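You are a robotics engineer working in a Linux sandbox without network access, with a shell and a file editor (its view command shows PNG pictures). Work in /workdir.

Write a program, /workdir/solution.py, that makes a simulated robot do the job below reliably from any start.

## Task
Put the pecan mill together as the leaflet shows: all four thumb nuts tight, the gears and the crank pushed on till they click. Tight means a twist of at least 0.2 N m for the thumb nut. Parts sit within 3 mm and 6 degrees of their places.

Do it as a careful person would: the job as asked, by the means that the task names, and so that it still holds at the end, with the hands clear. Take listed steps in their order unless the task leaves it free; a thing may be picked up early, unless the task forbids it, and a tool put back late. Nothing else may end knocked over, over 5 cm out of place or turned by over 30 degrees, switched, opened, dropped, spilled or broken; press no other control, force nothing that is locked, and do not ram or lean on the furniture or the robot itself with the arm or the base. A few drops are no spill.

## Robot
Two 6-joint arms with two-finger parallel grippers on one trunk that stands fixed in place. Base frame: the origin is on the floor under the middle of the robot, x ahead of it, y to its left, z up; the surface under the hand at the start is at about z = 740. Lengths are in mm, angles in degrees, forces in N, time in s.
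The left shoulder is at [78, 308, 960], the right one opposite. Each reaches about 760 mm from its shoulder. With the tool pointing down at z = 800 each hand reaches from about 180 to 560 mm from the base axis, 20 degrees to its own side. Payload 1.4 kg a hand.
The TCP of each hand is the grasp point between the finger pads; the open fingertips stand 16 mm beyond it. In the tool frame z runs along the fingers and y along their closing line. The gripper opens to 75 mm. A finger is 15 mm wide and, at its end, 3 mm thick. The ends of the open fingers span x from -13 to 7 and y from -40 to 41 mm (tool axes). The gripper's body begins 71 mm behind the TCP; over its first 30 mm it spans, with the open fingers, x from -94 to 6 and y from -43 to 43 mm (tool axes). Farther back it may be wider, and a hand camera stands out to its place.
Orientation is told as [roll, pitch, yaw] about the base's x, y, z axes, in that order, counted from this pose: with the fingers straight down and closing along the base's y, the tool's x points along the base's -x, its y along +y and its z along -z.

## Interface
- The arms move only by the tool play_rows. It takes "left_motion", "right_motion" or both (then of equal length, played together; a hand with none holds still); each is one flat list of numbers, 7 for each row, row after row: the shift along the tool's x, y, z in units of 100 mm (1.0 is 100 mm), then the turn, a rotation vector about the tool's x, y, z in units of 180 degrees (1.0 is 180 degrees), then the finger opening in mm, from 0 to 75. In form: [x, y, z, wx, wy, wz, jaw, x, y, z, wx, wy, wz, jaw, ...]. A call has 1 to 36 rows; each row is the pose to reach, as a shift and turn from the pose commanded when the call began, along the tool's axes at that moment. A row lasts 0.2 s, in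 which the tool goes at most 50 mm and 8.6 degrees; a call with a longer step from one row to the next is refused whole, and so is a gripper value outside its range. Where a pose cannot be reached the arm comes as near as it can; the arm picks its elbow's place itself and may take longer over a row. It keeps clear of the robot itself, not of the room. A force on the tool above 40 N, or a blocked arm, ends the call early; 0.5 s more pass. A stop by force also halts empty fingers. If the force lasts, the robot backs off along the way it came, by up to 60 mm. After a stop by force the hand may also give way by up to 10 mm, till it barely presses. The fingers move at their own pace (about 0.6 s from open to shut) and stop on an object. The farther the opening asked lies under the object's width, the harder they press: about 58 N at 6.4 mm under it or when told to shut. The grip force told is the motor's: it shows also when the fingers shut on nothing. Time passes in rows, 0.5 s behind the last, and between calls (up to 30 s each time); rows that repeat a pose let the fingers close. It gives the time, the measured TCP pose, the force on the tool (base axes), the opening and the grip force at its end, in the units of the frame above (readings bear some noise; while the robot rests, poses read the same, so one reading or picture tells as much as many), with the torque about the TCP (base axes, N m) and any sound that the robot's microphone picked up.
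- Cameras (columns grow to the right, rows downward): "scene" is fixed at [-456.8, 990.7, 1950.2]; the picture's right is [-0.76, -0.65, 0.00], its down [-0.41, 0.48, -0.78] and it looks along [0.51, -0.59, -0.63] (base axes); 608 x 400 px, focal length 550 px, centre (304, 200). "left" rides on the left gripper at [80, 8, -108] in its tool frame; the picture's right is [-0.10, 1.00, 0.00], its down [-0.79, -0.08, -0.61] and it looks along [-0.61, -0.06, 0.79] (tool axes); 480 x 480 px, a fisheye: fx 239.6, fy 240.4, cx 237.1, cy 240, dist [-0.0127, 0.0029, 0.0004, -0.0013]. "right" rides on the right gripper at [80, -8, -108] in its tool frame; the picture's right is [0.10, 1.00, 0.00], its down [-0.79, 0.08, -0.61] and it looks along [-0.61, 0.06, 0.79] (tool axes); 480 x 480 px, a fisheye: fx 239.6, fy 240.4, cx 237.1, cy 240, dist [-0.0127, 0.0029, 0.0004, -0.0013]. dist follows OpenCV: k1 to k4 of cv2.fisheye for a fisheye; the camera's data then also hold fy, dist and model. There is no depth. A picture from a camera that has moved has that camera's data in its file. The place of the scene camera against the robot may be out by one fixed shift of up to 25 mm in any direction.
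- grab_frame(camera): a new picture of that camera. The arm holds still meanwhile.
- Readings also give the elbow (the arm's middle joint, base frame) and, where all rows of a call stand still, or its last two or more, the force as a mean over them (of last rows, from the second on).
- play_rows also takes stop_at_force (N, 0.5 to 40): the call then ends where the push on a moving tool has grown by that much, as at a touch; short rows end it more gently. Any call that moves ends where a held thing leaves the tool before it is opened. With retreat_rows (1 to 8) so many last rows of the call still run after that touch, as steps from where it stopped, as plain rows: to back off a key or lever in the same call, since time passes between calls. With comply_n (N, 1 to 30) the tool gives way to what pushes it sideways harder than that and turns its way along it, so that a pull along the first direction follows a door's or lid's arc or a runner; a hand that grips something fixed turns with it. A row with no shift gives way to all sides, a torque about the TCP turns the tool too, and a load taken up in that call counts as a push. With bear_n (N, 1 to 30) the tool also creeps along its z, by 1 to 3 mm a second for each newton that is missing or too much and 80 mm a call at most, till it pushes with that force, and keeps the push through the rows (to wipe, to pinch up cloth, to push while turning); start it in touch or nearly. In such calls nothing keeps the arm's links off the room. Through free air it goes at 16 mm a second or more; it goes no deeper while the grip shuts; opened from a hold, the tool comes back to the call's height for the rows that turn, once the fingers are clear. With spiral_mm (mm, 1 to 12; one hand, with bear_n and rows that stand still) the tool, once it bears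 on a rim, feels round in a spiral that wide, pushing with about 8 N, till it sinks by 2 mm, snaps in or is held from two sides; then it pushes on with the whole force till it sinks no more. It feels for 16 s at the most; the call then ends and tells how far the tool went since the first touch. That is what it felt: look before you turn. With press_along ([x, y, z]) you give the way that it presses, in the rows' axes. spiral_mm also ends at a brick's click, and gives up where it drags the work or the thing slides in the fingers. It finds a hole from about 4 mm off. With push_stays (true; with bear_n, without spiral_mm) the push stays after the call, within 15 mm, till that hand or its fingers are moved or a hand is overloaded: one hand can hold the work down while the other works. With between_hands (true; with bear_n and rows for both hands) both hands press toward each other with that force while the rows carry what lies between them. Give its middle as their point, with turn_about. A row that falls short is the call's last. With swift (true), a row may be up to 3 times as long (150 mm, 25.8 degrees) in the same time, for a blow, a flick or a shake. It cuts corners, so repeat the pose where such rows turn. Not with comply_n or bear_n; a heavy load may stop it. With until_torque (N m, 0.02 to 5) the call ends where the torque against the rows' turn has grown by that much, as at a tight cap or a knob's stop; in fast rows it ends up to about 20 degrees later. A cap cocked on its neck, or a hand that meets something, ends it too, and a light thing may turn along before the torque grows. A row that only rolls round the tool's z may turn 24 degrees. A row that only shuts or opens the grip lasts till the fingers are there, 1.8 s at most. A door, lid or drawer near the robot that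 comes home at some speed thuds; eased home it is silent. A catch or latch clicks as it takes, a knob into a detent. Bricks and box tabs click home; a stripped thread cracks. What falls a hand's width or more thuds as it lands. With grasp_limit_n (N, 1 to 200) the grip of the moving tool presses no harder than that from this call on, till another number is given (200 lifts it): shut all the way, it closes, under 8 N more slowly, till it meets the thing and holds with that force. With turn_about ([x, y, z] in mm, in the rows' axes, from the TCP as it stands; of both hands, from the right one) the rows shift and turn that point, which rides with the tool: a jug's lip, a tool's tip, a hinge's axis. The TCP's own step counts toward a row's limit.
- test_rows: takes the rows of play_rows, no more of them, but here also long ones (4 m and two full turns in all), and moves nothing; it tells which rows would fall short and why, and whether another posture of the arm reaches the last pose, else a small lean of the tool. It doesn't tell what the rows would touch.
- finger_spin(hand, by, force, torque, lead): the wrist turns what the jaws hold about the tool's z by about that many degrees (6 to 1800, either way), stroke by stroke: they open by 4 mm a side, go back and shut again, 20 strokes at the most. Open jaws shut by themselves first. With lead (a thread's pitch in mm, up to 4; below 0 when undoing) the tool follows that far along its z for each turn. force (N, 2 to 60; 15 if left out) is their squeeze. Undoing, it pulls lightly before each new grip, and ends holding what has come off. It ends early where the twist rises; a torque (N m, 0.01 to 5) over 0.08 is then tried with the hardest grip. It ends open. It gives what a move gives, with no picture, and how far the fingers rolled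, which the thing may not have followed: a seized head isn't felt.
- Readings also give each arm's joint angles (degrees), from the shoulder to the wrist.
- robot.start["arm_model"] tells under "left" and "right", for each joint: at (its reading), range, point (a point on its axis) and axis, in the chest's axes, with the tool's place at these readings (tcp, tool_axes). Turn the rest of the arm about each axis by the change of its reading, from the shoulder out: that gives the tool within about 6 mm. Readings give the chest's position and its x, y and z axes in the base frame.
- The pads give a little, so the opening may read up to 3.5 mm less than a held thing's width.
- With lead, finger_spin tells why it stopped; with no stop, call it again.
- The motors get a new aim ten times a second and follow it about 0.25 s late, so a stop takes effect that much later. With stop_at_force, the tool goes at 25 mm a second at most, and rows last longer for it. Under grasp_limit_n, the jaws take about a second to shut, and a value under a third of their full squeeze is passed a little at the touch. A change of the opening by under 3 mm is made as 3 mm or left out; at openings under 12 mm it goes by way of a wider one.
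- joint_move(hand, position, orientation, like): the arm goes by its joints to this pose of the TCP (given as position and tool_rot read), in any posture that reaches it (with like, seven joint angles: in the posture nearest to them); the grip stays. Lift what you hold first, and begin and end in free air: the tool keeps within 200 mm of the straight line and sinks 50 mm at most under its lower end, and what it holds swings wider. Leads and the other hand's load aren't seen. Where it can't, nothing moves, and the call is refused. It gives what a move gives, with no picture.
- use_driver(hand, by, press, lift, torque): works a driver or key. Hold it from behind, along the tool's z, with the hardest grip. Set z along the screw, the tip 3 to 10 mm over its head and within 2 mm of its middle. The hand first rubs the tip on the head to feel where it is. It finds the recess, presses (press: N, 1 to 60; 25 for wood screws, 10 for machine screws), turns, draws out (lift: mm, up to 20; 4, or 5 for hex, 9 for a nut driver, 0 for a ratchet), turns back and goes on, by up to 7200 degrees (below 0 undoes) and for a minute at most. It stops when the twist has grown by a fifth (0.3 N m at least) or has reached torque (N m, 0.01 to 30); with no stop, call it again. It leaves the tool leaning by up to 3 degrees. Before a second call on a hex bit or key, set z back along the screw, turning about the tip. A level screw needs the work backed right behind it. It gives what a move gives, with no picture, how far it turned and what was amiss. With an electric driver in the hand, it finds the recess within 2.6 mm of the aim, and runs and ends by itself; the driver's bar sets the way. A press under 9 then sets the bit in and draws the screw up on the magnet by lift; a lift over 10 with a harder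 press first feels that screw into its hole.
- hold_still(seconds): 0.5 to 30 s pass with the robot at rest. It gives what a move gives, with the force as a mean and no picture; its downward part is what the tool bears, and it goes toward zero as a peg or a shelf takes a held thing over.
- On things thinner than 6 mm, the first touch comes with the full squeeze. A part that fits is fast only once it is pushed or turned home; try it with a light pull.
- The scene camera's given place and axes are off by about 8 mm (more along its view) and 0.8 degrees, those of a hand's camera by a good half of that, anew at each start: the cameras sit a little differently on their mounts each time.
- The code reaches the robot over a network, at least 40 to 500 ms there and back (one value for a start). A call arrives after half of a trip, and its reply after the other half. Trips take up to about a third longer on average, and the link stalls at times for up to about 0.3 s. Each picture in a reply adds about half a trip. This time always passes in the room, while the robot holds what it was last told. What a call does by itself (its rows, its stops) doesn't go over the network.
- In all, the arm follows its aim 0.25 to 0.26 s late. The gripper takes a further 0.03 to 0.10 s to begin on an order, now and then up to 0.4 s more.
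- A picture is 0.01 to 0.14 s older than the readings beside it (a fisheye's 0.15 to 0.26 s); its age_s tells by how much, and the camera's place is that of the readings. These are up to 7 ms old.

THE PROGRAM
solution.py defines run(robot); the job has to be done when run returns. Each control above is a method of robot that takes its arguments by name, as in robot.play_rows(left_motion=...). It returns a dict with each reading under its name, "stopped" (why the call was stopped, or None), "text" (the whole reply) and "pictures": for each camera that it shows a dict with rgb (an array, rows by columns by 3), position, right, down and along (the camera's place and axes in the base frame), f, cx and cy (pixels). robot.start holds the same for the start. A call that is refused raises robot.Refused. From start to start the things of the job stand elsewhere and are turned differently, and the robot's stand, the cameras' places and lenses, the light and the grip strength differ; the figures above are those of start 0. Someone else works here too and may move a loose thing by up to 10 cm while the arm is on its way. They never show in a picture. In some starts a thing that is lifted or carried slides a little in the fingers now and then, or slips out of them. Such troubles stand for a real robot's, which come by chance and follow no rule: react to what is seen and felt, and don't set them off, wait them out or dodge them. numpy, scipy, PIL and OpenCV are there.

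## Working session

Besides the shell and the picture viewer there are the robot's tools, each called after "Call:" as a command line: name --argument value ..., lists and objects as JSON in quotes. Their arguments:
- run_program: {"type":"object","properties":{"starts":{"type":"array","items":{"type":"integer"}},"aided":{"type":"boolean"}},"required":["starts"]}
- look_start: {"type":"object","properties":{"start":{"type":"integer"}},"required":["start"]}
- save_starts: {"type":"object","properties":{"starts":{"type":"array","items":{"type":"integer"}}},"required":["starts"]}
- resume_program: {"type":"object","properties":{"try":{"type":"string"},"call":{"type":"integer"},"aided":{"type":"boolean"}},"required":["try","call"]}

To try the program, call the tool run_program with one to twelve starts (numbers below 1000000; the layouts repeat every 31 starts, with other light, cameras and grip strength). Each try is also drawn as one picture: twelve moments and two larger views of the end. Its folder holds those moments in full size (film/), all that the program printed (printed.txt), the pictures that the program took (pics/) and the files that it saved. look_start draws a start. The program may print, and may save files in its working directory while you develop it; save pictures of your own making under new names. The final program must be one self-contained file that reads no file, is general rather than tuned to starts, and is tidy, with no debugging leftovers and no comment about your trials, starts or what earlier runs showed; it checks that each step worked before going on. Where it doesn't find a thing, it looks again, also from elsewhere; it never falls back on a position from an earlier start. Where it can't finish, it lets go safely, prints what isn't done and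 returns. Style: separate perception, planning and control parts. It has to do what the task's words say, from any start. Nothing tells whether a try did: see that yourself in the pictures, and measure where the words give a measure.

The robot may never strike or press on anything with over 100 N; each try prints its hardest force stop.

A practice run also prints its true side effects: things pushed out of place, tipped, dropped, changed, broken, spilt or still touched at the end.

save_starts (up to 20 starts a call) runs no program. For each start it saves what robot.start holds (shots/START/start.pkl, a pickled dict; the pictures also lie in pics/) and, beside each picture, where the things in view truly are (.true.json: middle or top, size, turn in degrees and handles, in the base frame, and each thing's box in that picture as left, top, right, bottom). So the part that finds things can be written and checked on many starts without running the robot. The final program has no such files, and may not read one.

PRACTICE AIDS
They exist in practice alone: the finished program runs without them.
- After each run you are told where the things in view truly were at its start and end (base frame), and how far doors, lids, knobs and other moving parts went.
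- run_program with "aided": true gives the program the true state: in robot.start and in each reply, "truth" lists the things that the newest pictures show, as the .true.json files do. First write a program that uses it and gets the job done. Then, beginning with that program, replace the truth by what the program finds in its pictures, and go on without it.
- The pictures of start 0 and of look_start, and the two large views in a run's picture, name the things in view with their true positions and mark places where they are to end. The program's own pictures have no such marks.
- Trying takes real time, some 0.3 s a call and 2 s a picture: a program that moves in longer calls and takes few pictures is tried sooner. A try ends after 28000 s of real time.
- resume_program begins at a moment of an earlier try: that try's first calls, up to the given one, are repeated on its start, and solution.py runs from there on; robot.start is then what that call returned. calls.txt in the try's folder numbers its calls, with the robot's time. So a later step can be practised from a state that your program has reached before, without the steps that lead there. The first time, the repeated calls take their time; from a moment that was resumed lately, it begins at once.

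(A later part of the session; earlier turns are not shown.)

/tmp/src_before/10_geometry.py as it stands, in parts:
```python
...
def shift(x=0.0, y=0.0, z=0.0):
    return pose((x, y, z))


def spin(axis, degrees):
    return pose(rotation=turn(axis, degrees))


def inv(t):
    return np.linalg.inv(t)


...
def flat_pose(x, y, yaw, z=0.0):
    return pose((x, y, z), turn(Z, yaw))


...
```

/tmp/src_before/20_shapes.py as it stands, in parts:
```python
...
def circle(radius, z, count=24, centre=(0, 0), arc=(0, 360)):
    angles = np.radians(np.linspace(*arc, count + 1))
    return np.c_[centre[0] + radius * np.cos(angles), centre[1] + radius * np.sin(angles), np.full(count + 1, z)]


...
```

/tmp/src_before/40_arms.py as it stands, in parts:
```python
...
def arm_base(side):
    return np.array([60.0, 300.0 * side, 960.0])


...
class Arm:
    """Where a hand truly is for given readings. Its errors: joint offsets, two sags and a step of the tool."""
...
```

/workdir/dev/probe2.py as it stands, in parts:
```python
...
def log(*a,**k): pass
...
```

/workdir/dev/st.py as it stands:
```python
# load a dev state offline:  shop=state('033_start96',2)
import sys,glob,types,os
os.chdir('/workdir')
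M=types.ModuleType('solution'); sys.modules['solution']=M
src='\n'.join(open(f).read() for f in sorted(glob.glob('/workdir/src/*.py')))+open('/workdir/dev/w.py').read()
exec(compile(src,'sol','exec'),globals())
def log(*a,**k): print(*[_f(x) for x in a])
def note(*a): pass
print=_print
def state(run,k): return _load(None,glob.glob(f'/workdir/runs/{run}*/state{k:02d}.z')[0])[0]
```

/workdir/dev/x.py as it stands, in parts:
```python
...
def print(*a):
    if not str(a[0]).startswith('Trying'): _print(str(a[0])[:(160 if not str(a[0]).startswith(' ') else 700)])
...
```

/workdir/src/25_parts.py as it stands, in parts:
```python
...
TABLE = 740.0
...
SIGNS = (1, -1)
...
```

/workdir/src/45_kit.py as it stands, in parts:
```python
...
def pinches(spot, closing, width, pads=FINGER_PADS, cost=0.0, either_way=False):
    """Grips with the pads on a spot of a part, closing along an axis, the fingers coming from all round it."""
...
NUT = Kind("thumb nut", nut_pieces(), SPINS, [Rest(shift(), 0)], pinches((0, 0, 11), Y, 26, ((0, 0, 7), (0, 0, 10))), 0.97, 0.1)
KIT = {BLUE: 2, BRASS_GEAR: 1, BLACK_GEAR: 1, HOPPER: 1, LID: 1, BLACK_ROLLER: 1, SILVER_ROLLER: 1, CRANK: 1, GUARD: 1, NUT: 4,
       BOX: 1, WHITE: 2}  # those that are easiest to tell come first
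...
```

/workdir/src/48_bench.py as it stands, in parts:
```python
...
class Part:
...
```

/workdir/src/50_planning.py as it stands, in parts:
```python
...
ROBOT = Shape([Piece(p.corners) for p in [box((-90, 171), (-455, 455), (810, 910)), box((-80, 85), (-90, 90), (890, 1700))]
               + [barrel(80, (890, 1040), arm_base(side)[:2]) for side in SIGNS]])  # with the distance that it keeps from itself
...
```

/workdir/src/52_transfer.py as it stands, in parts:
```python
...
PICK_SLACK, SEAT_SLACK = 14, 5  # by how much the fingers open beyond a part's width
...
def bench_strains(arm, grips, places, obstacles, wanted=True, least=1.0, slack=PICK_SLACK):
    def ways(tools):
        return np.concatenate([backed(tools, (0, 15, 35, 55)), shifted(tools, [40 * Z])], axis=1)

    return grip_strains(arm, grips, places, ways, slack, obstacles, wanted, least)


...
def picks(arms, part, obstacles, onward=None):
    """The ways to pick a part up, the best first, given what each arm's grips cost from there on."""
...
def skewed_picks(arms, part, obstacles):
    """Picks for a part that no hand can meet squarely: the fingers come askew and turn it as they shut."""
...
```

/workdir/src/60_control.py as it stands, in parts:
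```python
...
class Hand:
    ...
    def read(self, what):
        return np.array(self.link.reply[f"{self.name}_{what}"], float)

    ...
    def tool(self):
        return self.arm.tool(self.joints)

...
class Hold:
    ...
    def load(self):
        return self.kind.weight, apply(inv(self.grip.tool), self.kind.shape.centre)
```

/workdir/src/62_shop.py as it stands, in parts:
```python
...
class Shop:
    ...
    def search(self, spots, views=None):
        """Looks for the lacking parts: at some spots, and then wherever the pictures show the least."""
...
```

```bash
cd /workdir; sed -n 30,44p runs/037_start100/log.txt | cut -c1-200; echo; sed -n 120,160p runs/037_start102/log.txt | cut -c1-200; echo; sed -n 158,180p runs/038_start110/log.txt | cut -c1-200;  echo; sed -n 8,30p runs/038_start117/log.txt | cut -c1-200; ls runs/038_start117 | head -5; ls runs/038_start117/*.txt runs/038_start117/*.json
```

```text
  359   see thumb nut 1.18 [-2.7 4.0 -2.0 0.2 0.1 0.0]
  362   see thumb nut 1.18 [0.8 -0.2 -0.3 0.1 -0.0 0.0]
  366   shut [0.5 -0.4 -1.0 0.0 0.1 -0.0] w 25.5
  368   held 0.92  [-0.0 0.1 -1.5 -0.5 0.7 0.1] w 25.5
  368 lay thumb nut [580.0 168.0 740.0]
  371   STOP left at [8.4 53.8 52.1 42.4 66.5 -48.2] rows [12.2 58.8 59.3 21.6 85.0 -9.6] [4.6 67.9 42.7 63.5 49.3 -84.0] [stopped in row 8 (left hand): the held thing left the tool; the commanded pos
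  371 TROUBLE the left arm stopped: stopped in row 8 (left hand): the held thing left the tool; the commanded pose is now the measured one @stand_mill>move_aside>set_aside>lay_down>go>travel>follow>pl
  397 search 0 3 [[thumb nut [516.0 277.0 740.0] 1.15]] doubtful []
  397 shove [420.0 175.0] -180 7 []
  397 drag 1 6 7 7 to [420.0 175.0] -180
  410   mill left 0.69 [3.4 2.7 -1.4 0.4 -0.3 -0.3]
  417 TROUBLE the fingers have missed the mill @stand_mill>drag>grasp_mill
  420 shove [420.0 175.0] -180 7 []
  420 drag 1 6 7 7 to [420.0 175.0] -180
  428   mill left 0.68 [0.4 0.6 -0.0 0.4 0.1 -0.0]

  825 take white bearing [398.0 82.0 739.0] -1 cost 5.1 jaw 24 z [0.0 0.5 -0.9]
  839   see white bearing 1.29 [-5.4 -2.6 3.3 0.3 0.5 0.3]
  841   see white bearing 1.2 [9.5 2.8 -4.5 -0.2 -1.4 -0.8]
  846   shut [0.6 -0.7 -0.1 0.1 0.2 0.2] w 9.3
  848   held 0.7  [1.2 -0.9 -1.4 -1.8 0.7 1.4] w 9.3
  848 lay white bearing [388.0 48.0 740.0]
  855   STOP right at [42.9 21.0 94.8 22.8 83.0 -12.6] rows [44.1 43.5 80.7 36.5 72.5 -37.3] [42.7 40.4 95.0 22.3 83.0 -12.2] [stopped in row 26 (right hand): the held thing left the tool; the command
  855 TROUBLE the right arm stopped: stopped in row 26 (right hand): the held thing left the tool; the commanded pose is now the measured one @trials>fetch>regrasp>lay_down>go>travel>follow>play
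  891 search 0 3 [[white bearing [522.0 38.0 744.0] 1.01]] doubtful []
  891 take white bearing [531.0 167.0 739.0] 1 cost 1.2 jaw 24 z [-0.0 -0.5 -0.9]
  899   see white bearing 1.27 [1.0 -1.6 5.0 -0.5 -0.1 0.5]
  902   see white bearing 1.3 [-3.5 0.6 -2.4 -0.1 0.3 -0.2]
  906   shut [0.8 1.1 1.1 -0.0 0.2 0.0] w 9.3
  908   held 0.7  [1.5 0.1 1.5 -1.1 -4.5 -1.0] w 9.3
  908 lay white bearing [388.0 48.0 740.0]
  912   held 0.72  [1.4 -0.2 0.4 -0.8 -1.5 -0.1] w 9.3
  917   down [-1.2 0.3 3.4 -0.1 0.3 -0.2]
  923 take white bearing [388.0 48.0 740.0] -1 cost 4.8 jaw 24 z [0.3 0.4 -0.9]
  937   see white bearing 1.21 [0.6 2.7 -1.3 0.1 -0.3 -1.3]
  940   see white bearing 1.22 [1.8 0.7 -5.0 -1.2 0.7 0.4]
  944   shut [1.8 -0.7 0.0 -0.1 0.2 0.1] w 9.3
  946   held 0.67  [2.0 -0.6 2.0 -1.3 1.8 -0.2] w 9.3
  946 lay white bearing [400.0 48.0 740.0]
  955   STOP right at [48.5 32.9 77.2 10.5 85.0 2.4] rows [46.0 37.6 94.9 20.2 89.7 -11.9] [47.5 36.2 80.4 15.2 89.5 8.1] [stopped in row 33 (right hand): the held thing left the tool; the commanded p
  955 TROUBLE the right arm stopped: stopped in row 33 (right hand): the held thing left the tool; the commanded pose is now the measured one @trials>fetch>regrasp>lay_down>go>travel>follow>play
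  989 search 0 3 [] doubtful []
 1026 search 1 9 [[white bearing [365.0 327.0 736.0] 1.02]] doubtful []
 1026 take white bearing [365.0 327.0 736.0] 1 cost 1.2 jaw 24 z [0.0 0.0 -1.0]
 1043   see white bearing 1.3 [-3.7 -1.0 2.6 -0.4 0.0 -0.1]
 1046   see white bearing 1.02 [4.2 -1.1 -5.6 -0.3 -0.2 -0.2]
 1050   shut [3.3 -3.4 -13.2 0.3 1.3 0.2] w 0.0
 1056 TROUBLE the white bearing is not where it was @trials>fetch>take>close_in
 1083 search 0 3 [] doubtful [462.0 336.0 748.0]
 1155 search 1 12 [] doubtful []
 1255 search 2 30 [] doubtful [794.0 -398.0 739.0]
 1303 search 3 39 [] doubtful [488.0 333.0 746.0]
 1303 TROUBLE no hand can bring the white bearing to its place @trials>fetch
 1322 TROUBLE no hand can bring the white bearing to its place @trials>fetch
 1336 TROUBLE no hand can bring the white bearing to its place @trials>fetch
 1351 END cpu 135 MB 265

  562 TROUBLE the blue bearing lies a little elsewhere @put_in>fetch>take>close_in
  564 take blue bearing [481.0 298.0 728.0] 1 cost 2.1 jaw 24 z [0.5 0.0 -0.9]
  566   see blue bearing 1.14 [2.5 0.2 4.8 0.6 0.7 1.0]
  568   see blue bearing 1.15 [-1.8 -0.9 1.5 0.3 1.0 -0.2]
  571   shut [2.1 0.7 -0.3 -0.1 0.2 -0.2] w 9.2
  573   held 0.91  [-2.0 0.2 4.7 -0.8 0.3 -0.7] w 9.2
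  573 insert blue bearing left z [0.5 0.0 -0.9]
  575   STOP left at [1.0 10.5 112.8 10.1 90.7 4.6] rows [1.1 22.9 113.3 9.9 90.8 4.8] [37.1 10.2 104.8 41.2 107.1 36.2] [stopped in row 7 (left hand): the held thing left the tool; the commanded pose
  575 TROUBLE the left arm stopped: stopped in row 7 (left hand): the held thing left the tool; the commanded pose is now the measured one @put_in>insert>go>travel>follow>play
  593 search 0 3 [[blue bearing [573.0 286.0 745.0] 1.36]] doubtful []
  593 take blue bearing [269.0 303.0 736.0] 1 cost 4.5 jaw 24 z [-0.0 0.0 -1.0]
  600   see blue bearing 1.58 [4.3 -0.4 4.1 -0.5 0.3 0.2]
  602   see blue bearing 1.46 [1.8 -0.4 -0.1 -0.4 0.1 -0.1]
  605   shut [3.6 0.5 0.6 -0.2 0.8 -0.0] w 9.2
  607   held 0.93  [-0.0 -0.0 -0.3 -0.7 -0.2 -0.6] w 9.2
  607 insert blue bearing left z [-0.0 0.0 -1.0]
  615   held 0.73  [-1.3 -0.5 3.0 -0.4 0.2 -0.3] w 9.2
  615   mill left 0.76 [3.0 -3.1 -0.8 -0.1 -0.8 0.6]
  621   aside 0.58 0.67 1.43 [0.0 -2.0 -5.0 1.2 -0.4 0.7]
  623   held 0.82 SLID [0.8 2.3 2.9 -1.6 0.0 -0.8] w 9.2
  623 TROUBLE the blue bearing has slid in the fingers @put_in>insert>take_aim
  625 insert blue bearing left z [-0.0 0.0 -1.0]
  632   held 0.78  [-0.7 -0.4 1.4 0.1 -0.8 0.3] w 9.2

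  240 search 0 3 [[catch box [357.0 185.0 740.0] 1.26]] doubtful []
  240 shove [480.0 125.0] -90 14 [catch box thumb nut]
  240 take catch box [357.0 185.0 740.0] -1 cost 0.8 jaw 17.2 z [0.5 0.4 -0.8]
  268   see catch box 0.93 [2.9 0.6 -1.2 0.5 -0.5 0.4]
  271   see catch box 0.93 [-2.3 -0.4 0.4 -0.0 0.5 -0.7]
  276   shut [1.4 -1.1 -0.7 0.2 0.2 0.0] w 3.4
  278   held 0.25 SLID [-8.7 -0.0 -1.7 3.5 -27.5 1.5] w 2.8
  278 TROUBLE there is no room for the catch box @stand_mill>move_aside>set_aside
  278 TROUBLE there is no room for the catch box @stand_mill>set_aside
  278 TROUBLE there is no room for the catch box @stand_mill>set_aside
  278 TROUBLE there is no room for the catch box @stand_mill>set_aside
  278 TROUBLE there is no room for the catch box @stand_mill>set_aside
  278 TROUBLE there is no room for the catch box @clear_away>set_aside
  278 TROUBLE there is no room for the catch box @clear_away>set_aside
  278 TROUBLE there is no room for the catch box @clear_away>set_aside
  278 TROUBLE there is no room for the catch box @clear_away>set_aside
  278 TROUBLE there is no room for the catch box @clear_away>set_aside
  278 TROUBLE there is no room for the catch box @clear_away>set_aside
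  278 END cpu 43 MB 252
calls.txt
film
film.png
log.txt
n0202_000.jpg
runs/038_start117/calls.txt
runs/038_start117/log.txt
runs/038_start117/printed.txtls: cannot access 'runs/038_start117/*.json': No such file or directory
```

```bash
cd /workdir; python3 - <<'E'
import glob,re,numpy as np
from collections import defaultdict
H=defaultdict(list)
for f in sorted(glob.glob('runs/03[4-8]_*/log.txt')):
    kind=None; L=open(f).read().splitlines(); blk=[]
    for i,l in enumerate(L):
        m=re.match(r'\s*\d+ (take|insert|lay|hand over) (.*?) (\[|left|right|to grip)',l)
        if m: kind=m[2]
        m=re.match(r'\s*\d+   held (\S+)',l)
        if m: H[kind].append(float(m[1]))
        if kind=='thumb nut' and re.match(r'\s*\d+   out',l) and not re.match(r'\s*\d+   out',L[i-1]):
            print(f); print('\n'.join(x[:150] for x in L[i-7:i+5]))
for k,v in H.items(): print(k,len(v),np.percentile(v,[0,2,10,50,90]).round(2))
E
for s in 109 110 111 113 118; do grep -A14 "insert thumb nut" runs/038_start$s/log.txt | grep -E "  in |probe|confirm" | cut -c1-130 | awk '{printf "%s | ", $0} /confirm/{print ""}' | sed 's/  */ /g' | cut -c1-330; done
```

```text
catch box 125 [0.25 0.35 0.53 0.63 0.71]
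white bearing 560 [0.41 0.63 0.71 0.79 0.88]
blue bearing 67 [0.73 0.73 0.79 0.86 0.95]
thumb nut 338 [0.5  0.66 0.73 0.88 0.95]
crank 27 [0.17 0.19 0.22 0.64 0.76]
brass gear 21 [0.26 0.28 0.34 0.42 0.52]
hopper 29 [0.6  0.61 0.71 0.74 0.82]
hopper lid 4 [0.57 0.58 0.6  0.69 0.74]
black roller 42 [0.48 0.48 0.54 0.66 0.79]
black gear 19 [0.4  0.41 0.46 0.51 0.54]
silver roller 39 [0.46 0.48 0.53 0.67 0.73]
finger guard 2 [0.68 0.68 0.69 0.72 0.74]
 1088 in 9.1 8.6 [-0.6 -0.2 0.0] | 1090 in 0.6 6.2 [-0.3 -1.6 0.0] | 1096 probe 0 0.9 [-2.1 -0.2 -5.2] | 1097 in -3 -0.2 [-2.0 -0.7 -0.0] | 1103 confirm thumb nut 1.05 [-3.2 0.0 -0.5 -0.3 -0.7 0.0] [TRUE [[-74.4 45.4 169.0] -101 0 [901.0 918.0]]] | 
 1358 in 8.0 8.6 [0.7 1.3 0.0] | 1360 in 0.6 4.5 [0.9 -1.9 0.0] | 1361 in -3 4.4 [1.6 -0.0 0.0] | 1367 probe 0 -1.5 [-0.5 -0.9 -5.9] | 1369 in -3 -2.8 [-0.1 -0.5 -0.0] | 1375 confirm thumb nut 0.97 [-1.8 -0.7 -1.6 0.3 0.1 -0.0] [TRUE [[74.6 44.3 169.0] -85 0 [901.0 918.0]]] | 
 1839 in 7.8 6.6 [0.4 -0.6 0.0] | 1840 in -1.4 -0.3 [0.3 -0.0 -0.0] | 1842 in -3 -0.5 [1.2 -1.5 -0.0] | 1848 confirm thumb nut 1.01 [-0.5 -0.4 -0.8 -0.5 0.5 0.0] [TRUE [[-73.7 -43.2 169.0] 85 0 [901.0 918.0]]] | 
 2141 in 6.1 5.1 [-0.4 1.4 0.0] | 2143 in -2.9 3.3 [-0.0 -1.5 0.0] | 2148 probe 0 -2.1 [-0.5 -1.2 -5.4] | 2150 in -3 -2.8 [0.5 0.2 -0.0] | 2156 confirm thumb nut 0.88 [-2.1 -0.2 -1.4 0.4 -0.5 0.0] [TRUE [[73.7 -43.3 169.0] -177 0 [901.0 918.0]]] | 
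 862 in 11.0 11.5 [0.3 -0.9 0.0] | 863 in 3.5 5.1 [0.7 -0.7 0.0] | 865 in -2.9 -1.7 [0.5 -0.4 -0.0] | 866 in -3 -1.4 [0.6 -0.0 -0.0] | 871 confirm thumb nut 0.96 [0.6 -0.9 -1.7 -2.6 -2.4 0.0] [TRUE [[-74.2 44.3 169.0] 66 0 [901.0 918.0]]] | 
 1159 in 8.2 8.6 [-0.2 0.2 0.0] | 1161 in 0.6 1.4 [-0.1 0.5 0.0] | 1162 in -3 0.1 [-0.3 0.9 0.0] | 1168 confirm thumb nut 1.01 [-4.1 0.0 1.3 -0.1 0.4 0.0] [TRUE [[73.7 44.5 169.0] -137 0 [901.0 918.0]]] | 
 1227 in 8.1 8.3 [0.3 0.7 0.0] | 1228 in 0.3 5.8 [2.9 0.2 0.0] | 1234 probe 0 -1.7 [-3.0 2.2 -7.6] | 1236 in -3 -2.1 [-2.5 -0.1 -0.0] | 1241 confirm thumb nut 1.16 [-5.0 0.8 -0.3 -0.4 0.5 -0.0] [TRUE [[-73.5 44.4 169.0] -56 0 [901.0 918.0]]] | 
 1674 in 7.6 7.3 [-1.3 -0.5 0.0] | 1675 in -0.7 5.5 [2.2 1.4 0.0] | 1681 probe 0 0.3 [-0.1 0.2 -5.2] | 1683 in -3 -0.8 [0.8 0.5 -0.0] | 1688 confirm thumb nut 0.91 [-0.2 -0.7 -1.8 0.9 0.3 -0.0] [TRUE [[73.5 44.1 169.0] 10 0 [901.0 918.0]]] | 
 1974 in 6.8 8.3 [-0.1 0.2 0.0] | 1976 in 0.3 1.4 [0.7 0.6 0.0] | 1977 in -3 -0.6 [-1.0 1.7 -0.0] | 1982 confirm thumb nut 0.98 [-0.5 0.4 -1.3 -0.2 -0.8 -0.0] [TRUE [[-74.0 -42.2 169.0] -78 0 [901.0 918.0]]] | 
 2262 in 6.7 8.1 [1.5 0.8 0.0] | 2264 in 0.1 7.5 [1.0 0.5 0.0] | 2269 probe 0 1.2 [-2.8 1.3 -6.3] | 2271 in -3 -0.1 [-1.5 2.2 0.0] | 2277 confirm thumb nut 0.94 [-1.1 -0.1 -1.6 0.2 -0.2 -0.0] [TRUE [[73.8 -43.0 169.0] -66 0 [901.0 918.0]]] | 
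```

```bash
cd /workdir; cat dev/g2.py | head -40; ls dev; python3 - <<'E'
import glob,re,numpy as np
from collections import defaultdict
H=defaultdict(list); S=defaultdict(list)
for f in sorted(glob.glob('runs/03[6-8]_*/log.txt')):
    for l in open(f):
        m=re.match(r'\s*\d+   confirm (.*?) (\S+) \[(.*?)\]',l)
        if m: H[m[1]].append([float(m[2])]+[float(x) for x in m[3].split()])
        m=re.match(r'\s*\d+   see (.*?) (\S+) \[(.*?)\]',l)
        if m: S[m[1]].append([float(m[2])]+[float(x) for x in m[3].split()])
for k,v in H.items():
    v=np.array(v); print(k,len(v),np.sort(v[:,0])[:8],np.median(v[:,0]),'off',np.sort(np.linalg.norm(v[:,1:4],axis=1))[::-1][:6].round(1),'ang',np.sort(np.linalg.norm(v[:,4:],axis=1))[::-1][:3].round(1))
for k,v in S.items():
    v=np.array(v); print('see',k,len(v),np.sort(v[:,0])[:10],np.median(v[:,0]))
E
```

```text
exec(open('/workdir/dev/st.py').read())
import json,collections
D=collections.defaultdict(list)
for n in range(31):
    T={}
    for f in glob.glob(f'shots/{n}/pics/*.true.json'):
        d=json.load(open(f)); d=d['things'] if isinstance(d,dict) else d
        for x in d: T[(x['name'],tuple(x['centre']))]=x
    for x in T.values():
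        D[x['name']].append(min(np.linalg.norm(np.array(x['centre'][:2])-arm_base(s)[:2]) for s in SIGNS))
arm=Arm(1,np.eye(4))
for k in KIT:
    v=np.sort(D[k.name]); out=[]
    for yaw in (0,45,90,135):
        last=0
        for d in range(560,800,10):
            pl=flat_pose(60+d,300,yaw,TABLE)@k.rests[0].place
            if picks([arm],Part(k,pl),[]): last=d
        out.append(last)
    print(k.name,len(v),v[:3].round(),v[-7:].round(),'reach',out)
a1.py
a2.py
a3.py
a4.py
a5.py
aside.py
base.py
cam.py
d1.py
dat.py
e1.py
e10.py
e11.py
e12.py
e13.py
e14.py
e15.py
e2.py
e3.py
e4.py
e5.py
e6.py
e7.py
e8.py
e9.py
ed.py
f1.py
f2.pkl
f2.py
g1.py
g2.py
g3.py
g4.py
held1.py
held2.py
held3.py
held4.py
heldlib.py
heldref0.pkl
heldref1.pkl
heldset.pkl
heldset.py
heldtrue.pkl
hf4.6.pkl
hf5.0.pkl
hf5.3.pkl
hf5.6.pkl
hf6.0.pkl
hf6.4.pkl
inv.py
inv2.py
k1.py
k2.pkl
k2.py
k3.py
lib.py
m1.pkl
m1.py
m2.pkl
m2.py
m3.py
names.py
off.py
p1.py
p2.pkl
p2.py
p3.py
p4.py
pa.py
pb.py
pc.py
pd.py
pick.py
probe.py
probe2.py
q.py
showp.py
side.py
st.py
t1.py
t2.py
t3.py
t4.py
t5.py
t6.py
t7.py
t8.py
w.py
x.py
y.py
z.py
catch box 54 [0.85 1.   1.   1.03 1.04 1.07 1.08 1.11] 1.28 off [52.4 50.8 50.7 50.3 47.5 45.4] ang [7.6 7.1 5.6]
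white bearing 30 [-0.09  0.    0.    0.    0.    0.    0.    0.02] 1.19 off [9.2 9.2 8.9 8.2 8.1 8. ] ang [10.7 10.6  7. ]
black roller 7 [1.19 1.32 1.33 1.35 1.39 1.49 1.5 ] 1.35 off [21.1 14.6  8.5  8.4  3.5  3.1] ang [4.3 3.5 3.2]
silver roller 6 [1.16 1.32 1.5  1.55 1.56 1.63] 1.525 off [8.3 3.8 2.8 2.8 2.7 2.6] ang [4.5 2.1 2.1]
blue bearing 12 [1.34 1.4  1.4  1.44 1.45 1.47 1.47 1.48] 1.47 off [9.  8.7 6.6 4.9 3.9 3.6] ang [3.3 2.1 2. ]
hopper 6 [0.86 1.14 1.27 1.28 1.34 1.44] 1.275 off [1.8 1.2 0.8 0.7 0.4 0.1] ang [0.7 0.5 0.4]
thumb nut 52 [0.   0.16 0.18 0.19 0.19 0.2  0.31 0.48] 0.96 off [29.8 21.6 19.6 18.9 18.7 18.5] ang [16.1 11.2 10.7]
black gear 1 [0.94] 0.94 off [1.3] ang [3.7]
brass gear 1 [0.97] 0.97 off [2.9] ang [3.2]
see catch box 63 [0.14 0.8  0.84 0.84 0.89 0.9  0.93 0.93 0.94 0.97] 1.14
see white bearing 86 [0.92 1.02 1.08 1.08 1.08 1.1  1.12 1.13 1.13 1.18] 1.36
see blue bearing 39 [1.14 1.14 1.15 1.18 1.21 1.27 1.28 1.31 1.31 1.32] 1.43
see thumb nut 91 [0.1  0.53 0.65 0.68 0.74 0.74 0.8  0.88 0.89 0.9 ] 1.1
see crank 20 [0.27 0.29 0.34 0.37 0.37 0.47 0.79 0.86 0.88 0.96] 0.975
see brass gear 13 [0.08 0.9  0.92 0.93 0.95 0.95 0.96 0.96 0.97 1.07] 0.96
see hopper 20 [1.09 1.18 1.23 1.25 1.27 1.27 1.27 1.3  1.36 1.36] 1.3650000000000002
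see hopper lid 2 [1.01 1.01] 1.01
see black roller 35 [1.01 1.03 1.05 1.09 1.14 1.15 1.17 1.19 1.22 1.23] 1.35
see silver roller 34 [0.81 0.84 0.87 0.97 1.05 1.06 1.08 1.09 1.09 1.11] 1.145
see black gear 10 [1.06 1.1  1.11 1.12 1.13 1.15 1.17 1.2  1.2  1.23] 1.14
see finger guard 2 [1.42 1.49] 1.455
```

```bash
cd /workdir; time python3 dev/g2.py; for f in runs/03[7-8]_*/log.txt; do grep -H -E "confirm (white|black roll|silver|blue|thumb)" $f | awk '{print}' | sed 's/runs.//; s/.log.txt//' | cut -c1-170; done | python3 -c "
import sys,re,numpy as np
for l in sys.stdin:
    m=re.search(r'confirm (.*?) (\S+) \[(.*?)\]',l); v=np.array(m[3].split(),float)
    if float(m[2])<0.85 or np.linalg.norm(v[:3])>6: print(l.rstrip())
" | head -50
```

```text
blue bearing 62 [213. 221. 227.] [610. 615. 660. 686. 692. 731. 731.] reach [720, 660, 0, 660]
brass gear 31 [187. 192. 201.] [425. 429. 430. 462. 473. 475. 488.] reach [610, 610, 610, 610]
black gear 31 [184. 236. 237.] [401. 409. 413. 428. 449. 462. 622.] reach [610, 610, 610, 610]
hopper 31 [302. 401. 403.] [567. 574. 578. 598. 609. 617. 693.] reach [680, 690, 680, 690]
hopper lid 31 [315. 335. 354.] [512. 524. 551. 553. 578. 585. 613.] reach [690, 680, 690, 680]
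black roller 31 [420. 466. 475.] [637. 640. 643. 654. 659. 663. 688.] reach [740, 720, 690, 720]
silver roller 31 [431. 453. 455.] [631. 632. 632. 633. 644. 675. 696.] reach [740, 720, 690, 720]
crank 31 [196. 203. 213.] [432. 451. 458. 480. 482. 495. 528.] reach [600, 560, 0, 570]
finger guard 31 [206. 213. 217.] [421. 437. 445. 445. 471. 478. 500.] reach [720, 720, 720, 720]
thumb nut 62 [210. 254. 273.] [616. 618. 650. 650. 679. 702. 711.] reach [690, 690, 690, 690]
catch box 31 [231. 232. 242.] [370. 381. 413. 435. 437. 473. 555.] reach [670, 650, 660, 650]
white bearing 62 [115. 183. 190.] [572. 588. 589. 609. 626. 651. 662.] reach [720, 660, 0, 660]
037_start100: 1060   confirm white bearing 1.19 [3.0 0.9 8.7 -1.4 5.9 -2.3] [TRUE [[-0.9 46.0 102.0] 0 0 [830.0 855.0]]]
037_start101: 1255   confirm white bearing 1.31 [3.4 -0.3 8.2 -1.1 3.4 -0.8] [TRUE [[0.5 44.8 102.0] -180 0 [830.0 855.0]]]
037_start103: 1562   confirm white bearing 1.19 [-7.0 2.6 -3.1 2.5 -4.1 -1.3] [TRUE [[1.1 45.6 102.0] -180 0 [830.0 855.0]]]
037_start104: 1365   confirm white bearing 0.13 [-0.0 0.0 0.0 0.0 0.0 0.0] [TRUE [[-0.8 44.0 102.0] 0 0 [830.0 855.0]]]
037_start104: 1384   confirm white bearing 0.0 [0.0 -0.0 0.0 0.0 0.0 0.0] [TRUE [[-0.8 44.0 102.0] 0 0 [830.0 855.0]]]
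037_start99: 1091   confirm white bearing 0.06 [0.0 0.0 -0.0 0.0 0.0 0.0] [TRUE [[0.0 45.0 102.0] -180 0 [830.0 855.0]]]
037_start99: 1111   confirm white bearing 0.0 [-0.0 0.0 -0.0 0.0 0.0 0.0] [TRUE [[0.0 45.0 102.0] -180 0 [830.0 855.0]]]
037_start99: 1111   confirm white bearing 0.0 [-0.0 0.0 0.0 0.0 0.0 0.0] [TRUE [[0.0 45.0 102.0] -180 0 [830.0 855.0]]]
038_start109:  536   confirm white bearing 0.02 [0.0 -0.0 -0.0 0.0 0.0 0.0] [TRUE [[0.3 45.3 102.0] -1 0 [830.0 855.0]]]
038_start109:  568   confirm white bearing 0.0 [0.0 -0.0 -0.0 0.0 0.0 0.0] [TRUE [[0.3 45.3 102.0] -1 0 [830.0 855.0]]]
038_start109:  568   confirm white bearing -0.0 [-0.0 0.0 -0.0 0.0 0.0 0.0] [TRUE [[0.3 45.3 102.0] -1 0 [830.0 855.0]]]
038_start109:  775   confirm black roller 1.35 [-11.4 3.2 -8.5 -0.6 0.0 -0.3] [TRUE [[-19.9 -7.0 114.0] -1 90 [829.0 880.0]]]
038_start110:  396   confirm white bearing 1.29 [4.5 0.3 4.6 -1.1 -4.7 -0.1] [TRUE [[-0.1 45.0 102.0] -179 0 [830.0 855.0]]]
038_start110:  515   confirm black roller 1.32 [14.5 7.3 -13.5 0.5 -0.0 0.7] [TRUE [[-20.1 -8.7 115.0] 2 90 [835.0 874.0]]]
038_start111:  485   confirm white bearing -0.09 [-0.0 -0.0 -0.0 0.0 0.0 0.0] [TRUE [[-0.7 46.0 102.0] 0 0 [830.0 855.0]]]
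038_start111:  513   confirm white bearing 0.0 [-0.0 0.0 0.0 0.0 0.0 0.0] [TRUE [[-0.7 46.0 102.0] 0 0 [830.0 855.0]]]
038_start111:  612   confirm white bearing 1.26 [-4.2 -1.1 -6.0 0.3 -5.6 0.3] [TRUE [[-0.6 -43.0 102.0] -180 0 [830.0 855.0]]]
038_start111:  669   confirm black roller 1.49 [-3.5 1.0 7.7 -0.5 0.0 -0.8] [TRUE [[-19.9 -6.7 114.0] -1 90 [830.0 879.0]]]
038_start114:  418   confirm white bearing 1.26 [2.3 0.9 7.8 -0.2 0.9 -0.9] [TRUE [[0.0 45.5 102.0] 0 0 [830.0 855.0]]]
038_start114: 1142   confirm thumb nut 0.74 [5.9 -4.4 2.8 3.1 8.2 0.0] [TRUE [[69.2 45.2 172.0] 80 45 [896.0 927.0]]]
038_start114: 1426   confirm thumb nut 0.19 [0.7 10.7 5.8 -2.9 -1.1 0.0] [TRUE [[-73.9 44.6 163.0] 32 0 [895.0 912.0]]]
038_start114: 1461   confirm thumb nut 0.79 [-3.7 -11.8 14.0 -1.4 10.4 0.0] [TRUE [[-73.9 44.6 163.0] 32 0 [895.0 912.0]]]
038_start114: 1579   confirm thumb nut 0.31 [-12.2 8.3 -8.7 0.7 -1.2 0.0] [TRUE [[-73.9 44.6 163.0] 32 0 [895.0 912.0]]]
038_start114: 1614   confirm thumb nut 0.65 [-3.8 -11.2 14.1 -1.5 10.3 0.0] [TRUE [[-73.9 44.6 163.0] 32 0 [895.0 912.0]]]
038_start114: 1737   confirm thumb nut 0.19 [2.3 11.7 4.6 3.7 -0.8 0.0] [TRUE [[-73.9 44.6 163.0] 32 0 [895.0 912.0]]]
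038_start114: 1770   confirm thumb nut 0.67 [-3.6 -10.9 14.3 -1.7 9.3 0.0] [TRUE [[-73.9 44.6 163.0] 32 0 [895.0 912.0]]]
038_start114: 1888   confirm thumb nut 0.16 [1.8 11.2 5.0 -2.0 -1.9 0.0] [TRUE [[-73.9 44.6 163.0] 32 0 [895.0 912.0]]]
038_start114: 1925   confirm thumb nut 0.71 [-3.7 -11.5 14.6 -2.6 10.4 0.0] [TRUE [[-73.9 44.6 163.0] 32 0 [895.0 912.0]]]
038_start114: 2039   confirm thumb nut 0.18 [0.5 11.2 5.9 -1.7 -2.8 0.0] [TRUE [[-73.9 44.6 163.0] 32 0 [895.0 912.0]]]
038_start114: 2074   confirm thumb nut 0.61 [-3.7 -11.7 13.8 -2.1 10.1 0.1] [TRUE [[-73.9 44.6 163.0] 32 0 [895.0 912.0]]]
038_start114: 2193   confirm thumb nut 0.2 [0.6 11.1 5.7 -2.5 -1.6 -0.0] [TRUE [[-73.9 44.6 163.0] 32 0 [895.0 912.0]]]
038_start114: 2226   confirm thumb nut 0.7 [-4.4 -11.5 15.3 -3.5 10.6 0.1] [TRUE [[-73.9 44.6 163.0] 32 0 [895.0 912.0]]]
038_start115:  667   confirm white bearing 1.29 [7.8 0.1 4.8 0.1 0.5 -1.2] [TRUE [[1.3 -43.2 102.0] 179 0 [830.0 855.0]]]
038_start115:  802   confirm black roller 1.33 [-3.4 2.9 7.1 3.0 -0.0 1.0] [TRUE [[-20.3 -7.6 114.0] -1 90 [830.0 879.0]]]
038_start115: 1104   confirm blue bearing 1.56 [0.5 0.5 6.6 0.3 1.8 0.2] [TRUE [[0.2 -44.1 132.0] 0 0 [855.0 889.0]]]
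038_start115: 1502   confirm thumb nut 0.84 [-0.2 0.8 -21.6 7.9 14.0 -0.1] [TRUE [[73.6 45.0 169.0] -2 0 [901.0 918.0]]]
038_start116:  568   confirm white bearing 0.99 [2.2 -1.1 6.0 1.3 2.5 3.3] [TRUE [[0.5 -43.0 102.0] -1 0 [830.0 855.0]]]
038_start116:  756   confirm silver roller 1.32 [3.4 2.9 7.0 4.4 0.0 -1.1] [TRUE [[20.4 -15.4 114.0] -179 90 [834.0 875.0]]]
038_start116:  809   confirm blue bearing 1.34 [-7.0 -1.0 5.5 0.0 0.3 0.9] [TRUE [[0.3 44.5 132.0] -180 0 [855.0 889.0]]]
038_start116: 1299   confirm thumb nut 0.48 [-12.7 9.6 -6.7 1.1 -1.6 0.0] [TRUE [[18.0 130.4 8.0] 57 0 [740.0 757.0]]]
038_start116: 1319   confirm thumb nut 0.49 [11.5 -21.4 17.2 3.4 1.1 -0.0] [TRUE [[18.0 130.4 8.0] 57 0 [740.0 757.0]]]
038_start116: 1319   confirm thumb nut 0.51 [4.1 -2.4 -16.8 -4.3 7.0 -0.2] [TRUE [[18.0 130.4 8.0] 57 0 [740.0 757.0]]]
038_start116: 1319   confirm thumb nut 0.0 [-0.0 0.0 0.0 0.0 0.0 0.0] [TRUE [[18.0 130.4 8.0] 57 0 [740.0 757.0]]]
038_start118:  715   confirm white bearing 1.32 [6.1 0.7 5.1 -0.2 -0.0 -0.7] [TRUE [[0.3 -42.8 102.0] -180 0 [830.0 855.0]]]
038_start118: 1092   confirm blue bearing 1.4 [-8.2 0.9 2.9 -0.1 1.0 -1.8] [TRUE [[-0.0 44.3 132.0] 179 0 [855.0 889.0]]]
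real	0m5.655s
user	0m6.071s
sys	0m0.180s
```

```bash
cd /workdir; cat > dev/g5.py <<'E'
exec(open('/workdir/dev/st.py').read())
import json,collections
arms=[Arm(s,np.eye(4)) for s in SIGNS]; K={k.name:k for k in KIT}
for n in range(31):
    T={}
    for f in glob.glob(f'shots/{n}/pics/*.true.json'):
        d=json.load(open(f)); d=d['things'] if isinstance(d,dict) else d
        for x in d: T[(x['name'],tuple(x['centre']))]=x
    for x in T.values():
        r=min(np.linalg.norm(np.array(x['centre'][:2])-arm_base(s)[:2]) for s in SIGNS)
        if x['name'] in K and (r>590 or r<200):
            k=K[x['name']]; pl=flat_pose(*x['centre'][:2],x['yaw'],TABLE)@k.rests[0].place
            ob=[(ROBOT,np.eye(4))]
            p=picks(arms,Part(k,pl),ob); s=p or skewed_picks(arms,Part(k,pl),ob)
            if not p: print(n,x['name'],x['centre'],x['yaw'],round(r),'skew' if s else 'NONE',s and s[0].jaw)
E
python3 dev/g5.py; python3 -c "
import json,glob
d=json.load(open(glob.glob('shots/0/pics/*scene.true.json')[0])); print(d if not isinstance(d,dict) else {k:(v if k!='things' else v[:3]) for k,v in d.items()})" | cut -c1-900
```

```text
0 blue bearing [719.0, 88.0, 757.0] 103.0 692 skew 38.4
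2 white bearing [173.0, 321.0, 752.0] -68.0 115 NONE []
5 white bearing [680.0, 389.0, 752.0] 103.0 626 skew 38.4
15 white bearing [661.0, 400.0, 752.0] 119.0 609 skew 31.2
15 thumb nut [722.0, -41.0, 748.0] 72.0 711 NONE []
19 blue bearing [725.0, 467.0, 757.0] -37.0 686 skew 38.4
22 blue bearing [759.0, 515.0, 757.0] 87.0 731 skew 52.8
22 thumb nut [746.0, -153.0, 748.0] 62.0 702 NONE []
25 black gear [645.0, -90.0, 750.0] 133.0 622 skew 41.2
26 blue bearing [791.0, 319.0, 757.0] 12.0 731 skew 31.2
27 blue bearing [657.0, 382.0, 757.0] -77.0 603 skew 38.4
{'time_s': 0.0, 'things': [{'name': 'mill frame', 'centre': [518.0, -6.0, 824.0], 'size': [202.0, 142.0, 169.0], 'yaw': -93.0, 'tilt': 0, 'foot_top_z': [740.0, 909.0], 'box': [242, 160, 290, 243]}, {'name': 'catch box', 'centre': [355.0, 104.0, 762.0], 'size': [71.0, 116.0, 44.0], 'yaw': 64.0, 'tilt': 0, 'foot_top_z': [740.0, 784.0], 'box': [278, 238, 303, 274]}, {'name': 'white bearing', 'centre': [284.0, 263.0, 752.0], 'size': [78.0, 10.0, 25.0], 'yaw': -79.0, 'tilt': 0, 'foot_top_z': [740.0, 765.0], 'box': [267, 285, 285, 311]}]}
```

```bash
cd /workdir; cat > dev/g6.py <<'E'
exec(open('/workdir/dev/st.py').read())
arm=Arm(1,np.eye(4))
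def reach(kind,grips,angle,axes):
    best=None
    for d in range(680,780,5):
        pl=flat_pose(60+d,300,0,TABLE)@kind.rests[0].place
        skews=np.array([shift(z=8)@spin(a,angle)@shift(z=-8) for a in axes])
        ok=[]
        for g in grips:
            places=(pl@kind.turns[:,None]@g.tool@skews@inv(g.tool)).reshape(-1,4,4)
            row=bench_strains(arm,[g],places,[(kind.shape,pl)],slack=PICK_SLACK+.6*angle)[0]
            if row.min()<np.inf: t=places[row.argmin()]@g.tool; ok.append((round(row.min(),1),t[:3,2].round(2),t[:3,0].round(2),t[:3,3].round()))
        if not ok: break
        best=d,min(ok,key=lambda o:o[0])
    return best
G=[g for g in pinches((0,0,11),Y,26,((0,0,7),(0,0,10),(0,0,13))) if g.tool[2,2]<0]
for a in (0,12,18,24,30): print(a,reach(NUT,G,a,circle(1,0,12)[:-1,[0,2,1]]))
E
python3 dev/g6.py
```

```text
0 (695, (np.float64(1.9), array([ 0.8,  0. , -0.6]), array([-0.6,  0. , -0.8]), array([745., 300., 759.])))
12 (700, (np.float64(2.7), array([ 0.8,  0. , -0.6]), array([-0.6,  0.2, -0.8]), array([750., 301., 759.])))
18 (700, (np.float64(4.0), array([ 0.8,  0.1, -0.6]), array([-0.6,  0. , -0.8]), array([750., 300., 759.])))
24 (700, (np.float64(2.8), array([ 0.8,  0. , -0.6]), array([-0.6, -0.1, -0.8]), array([750., 298., 759.])))
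30 (700, (np.float64(3.3), array([ 0.8,  0.1, -0.6]), array([-0.6,  0.1, -0.8]), array([750., 302., 759.])))
```

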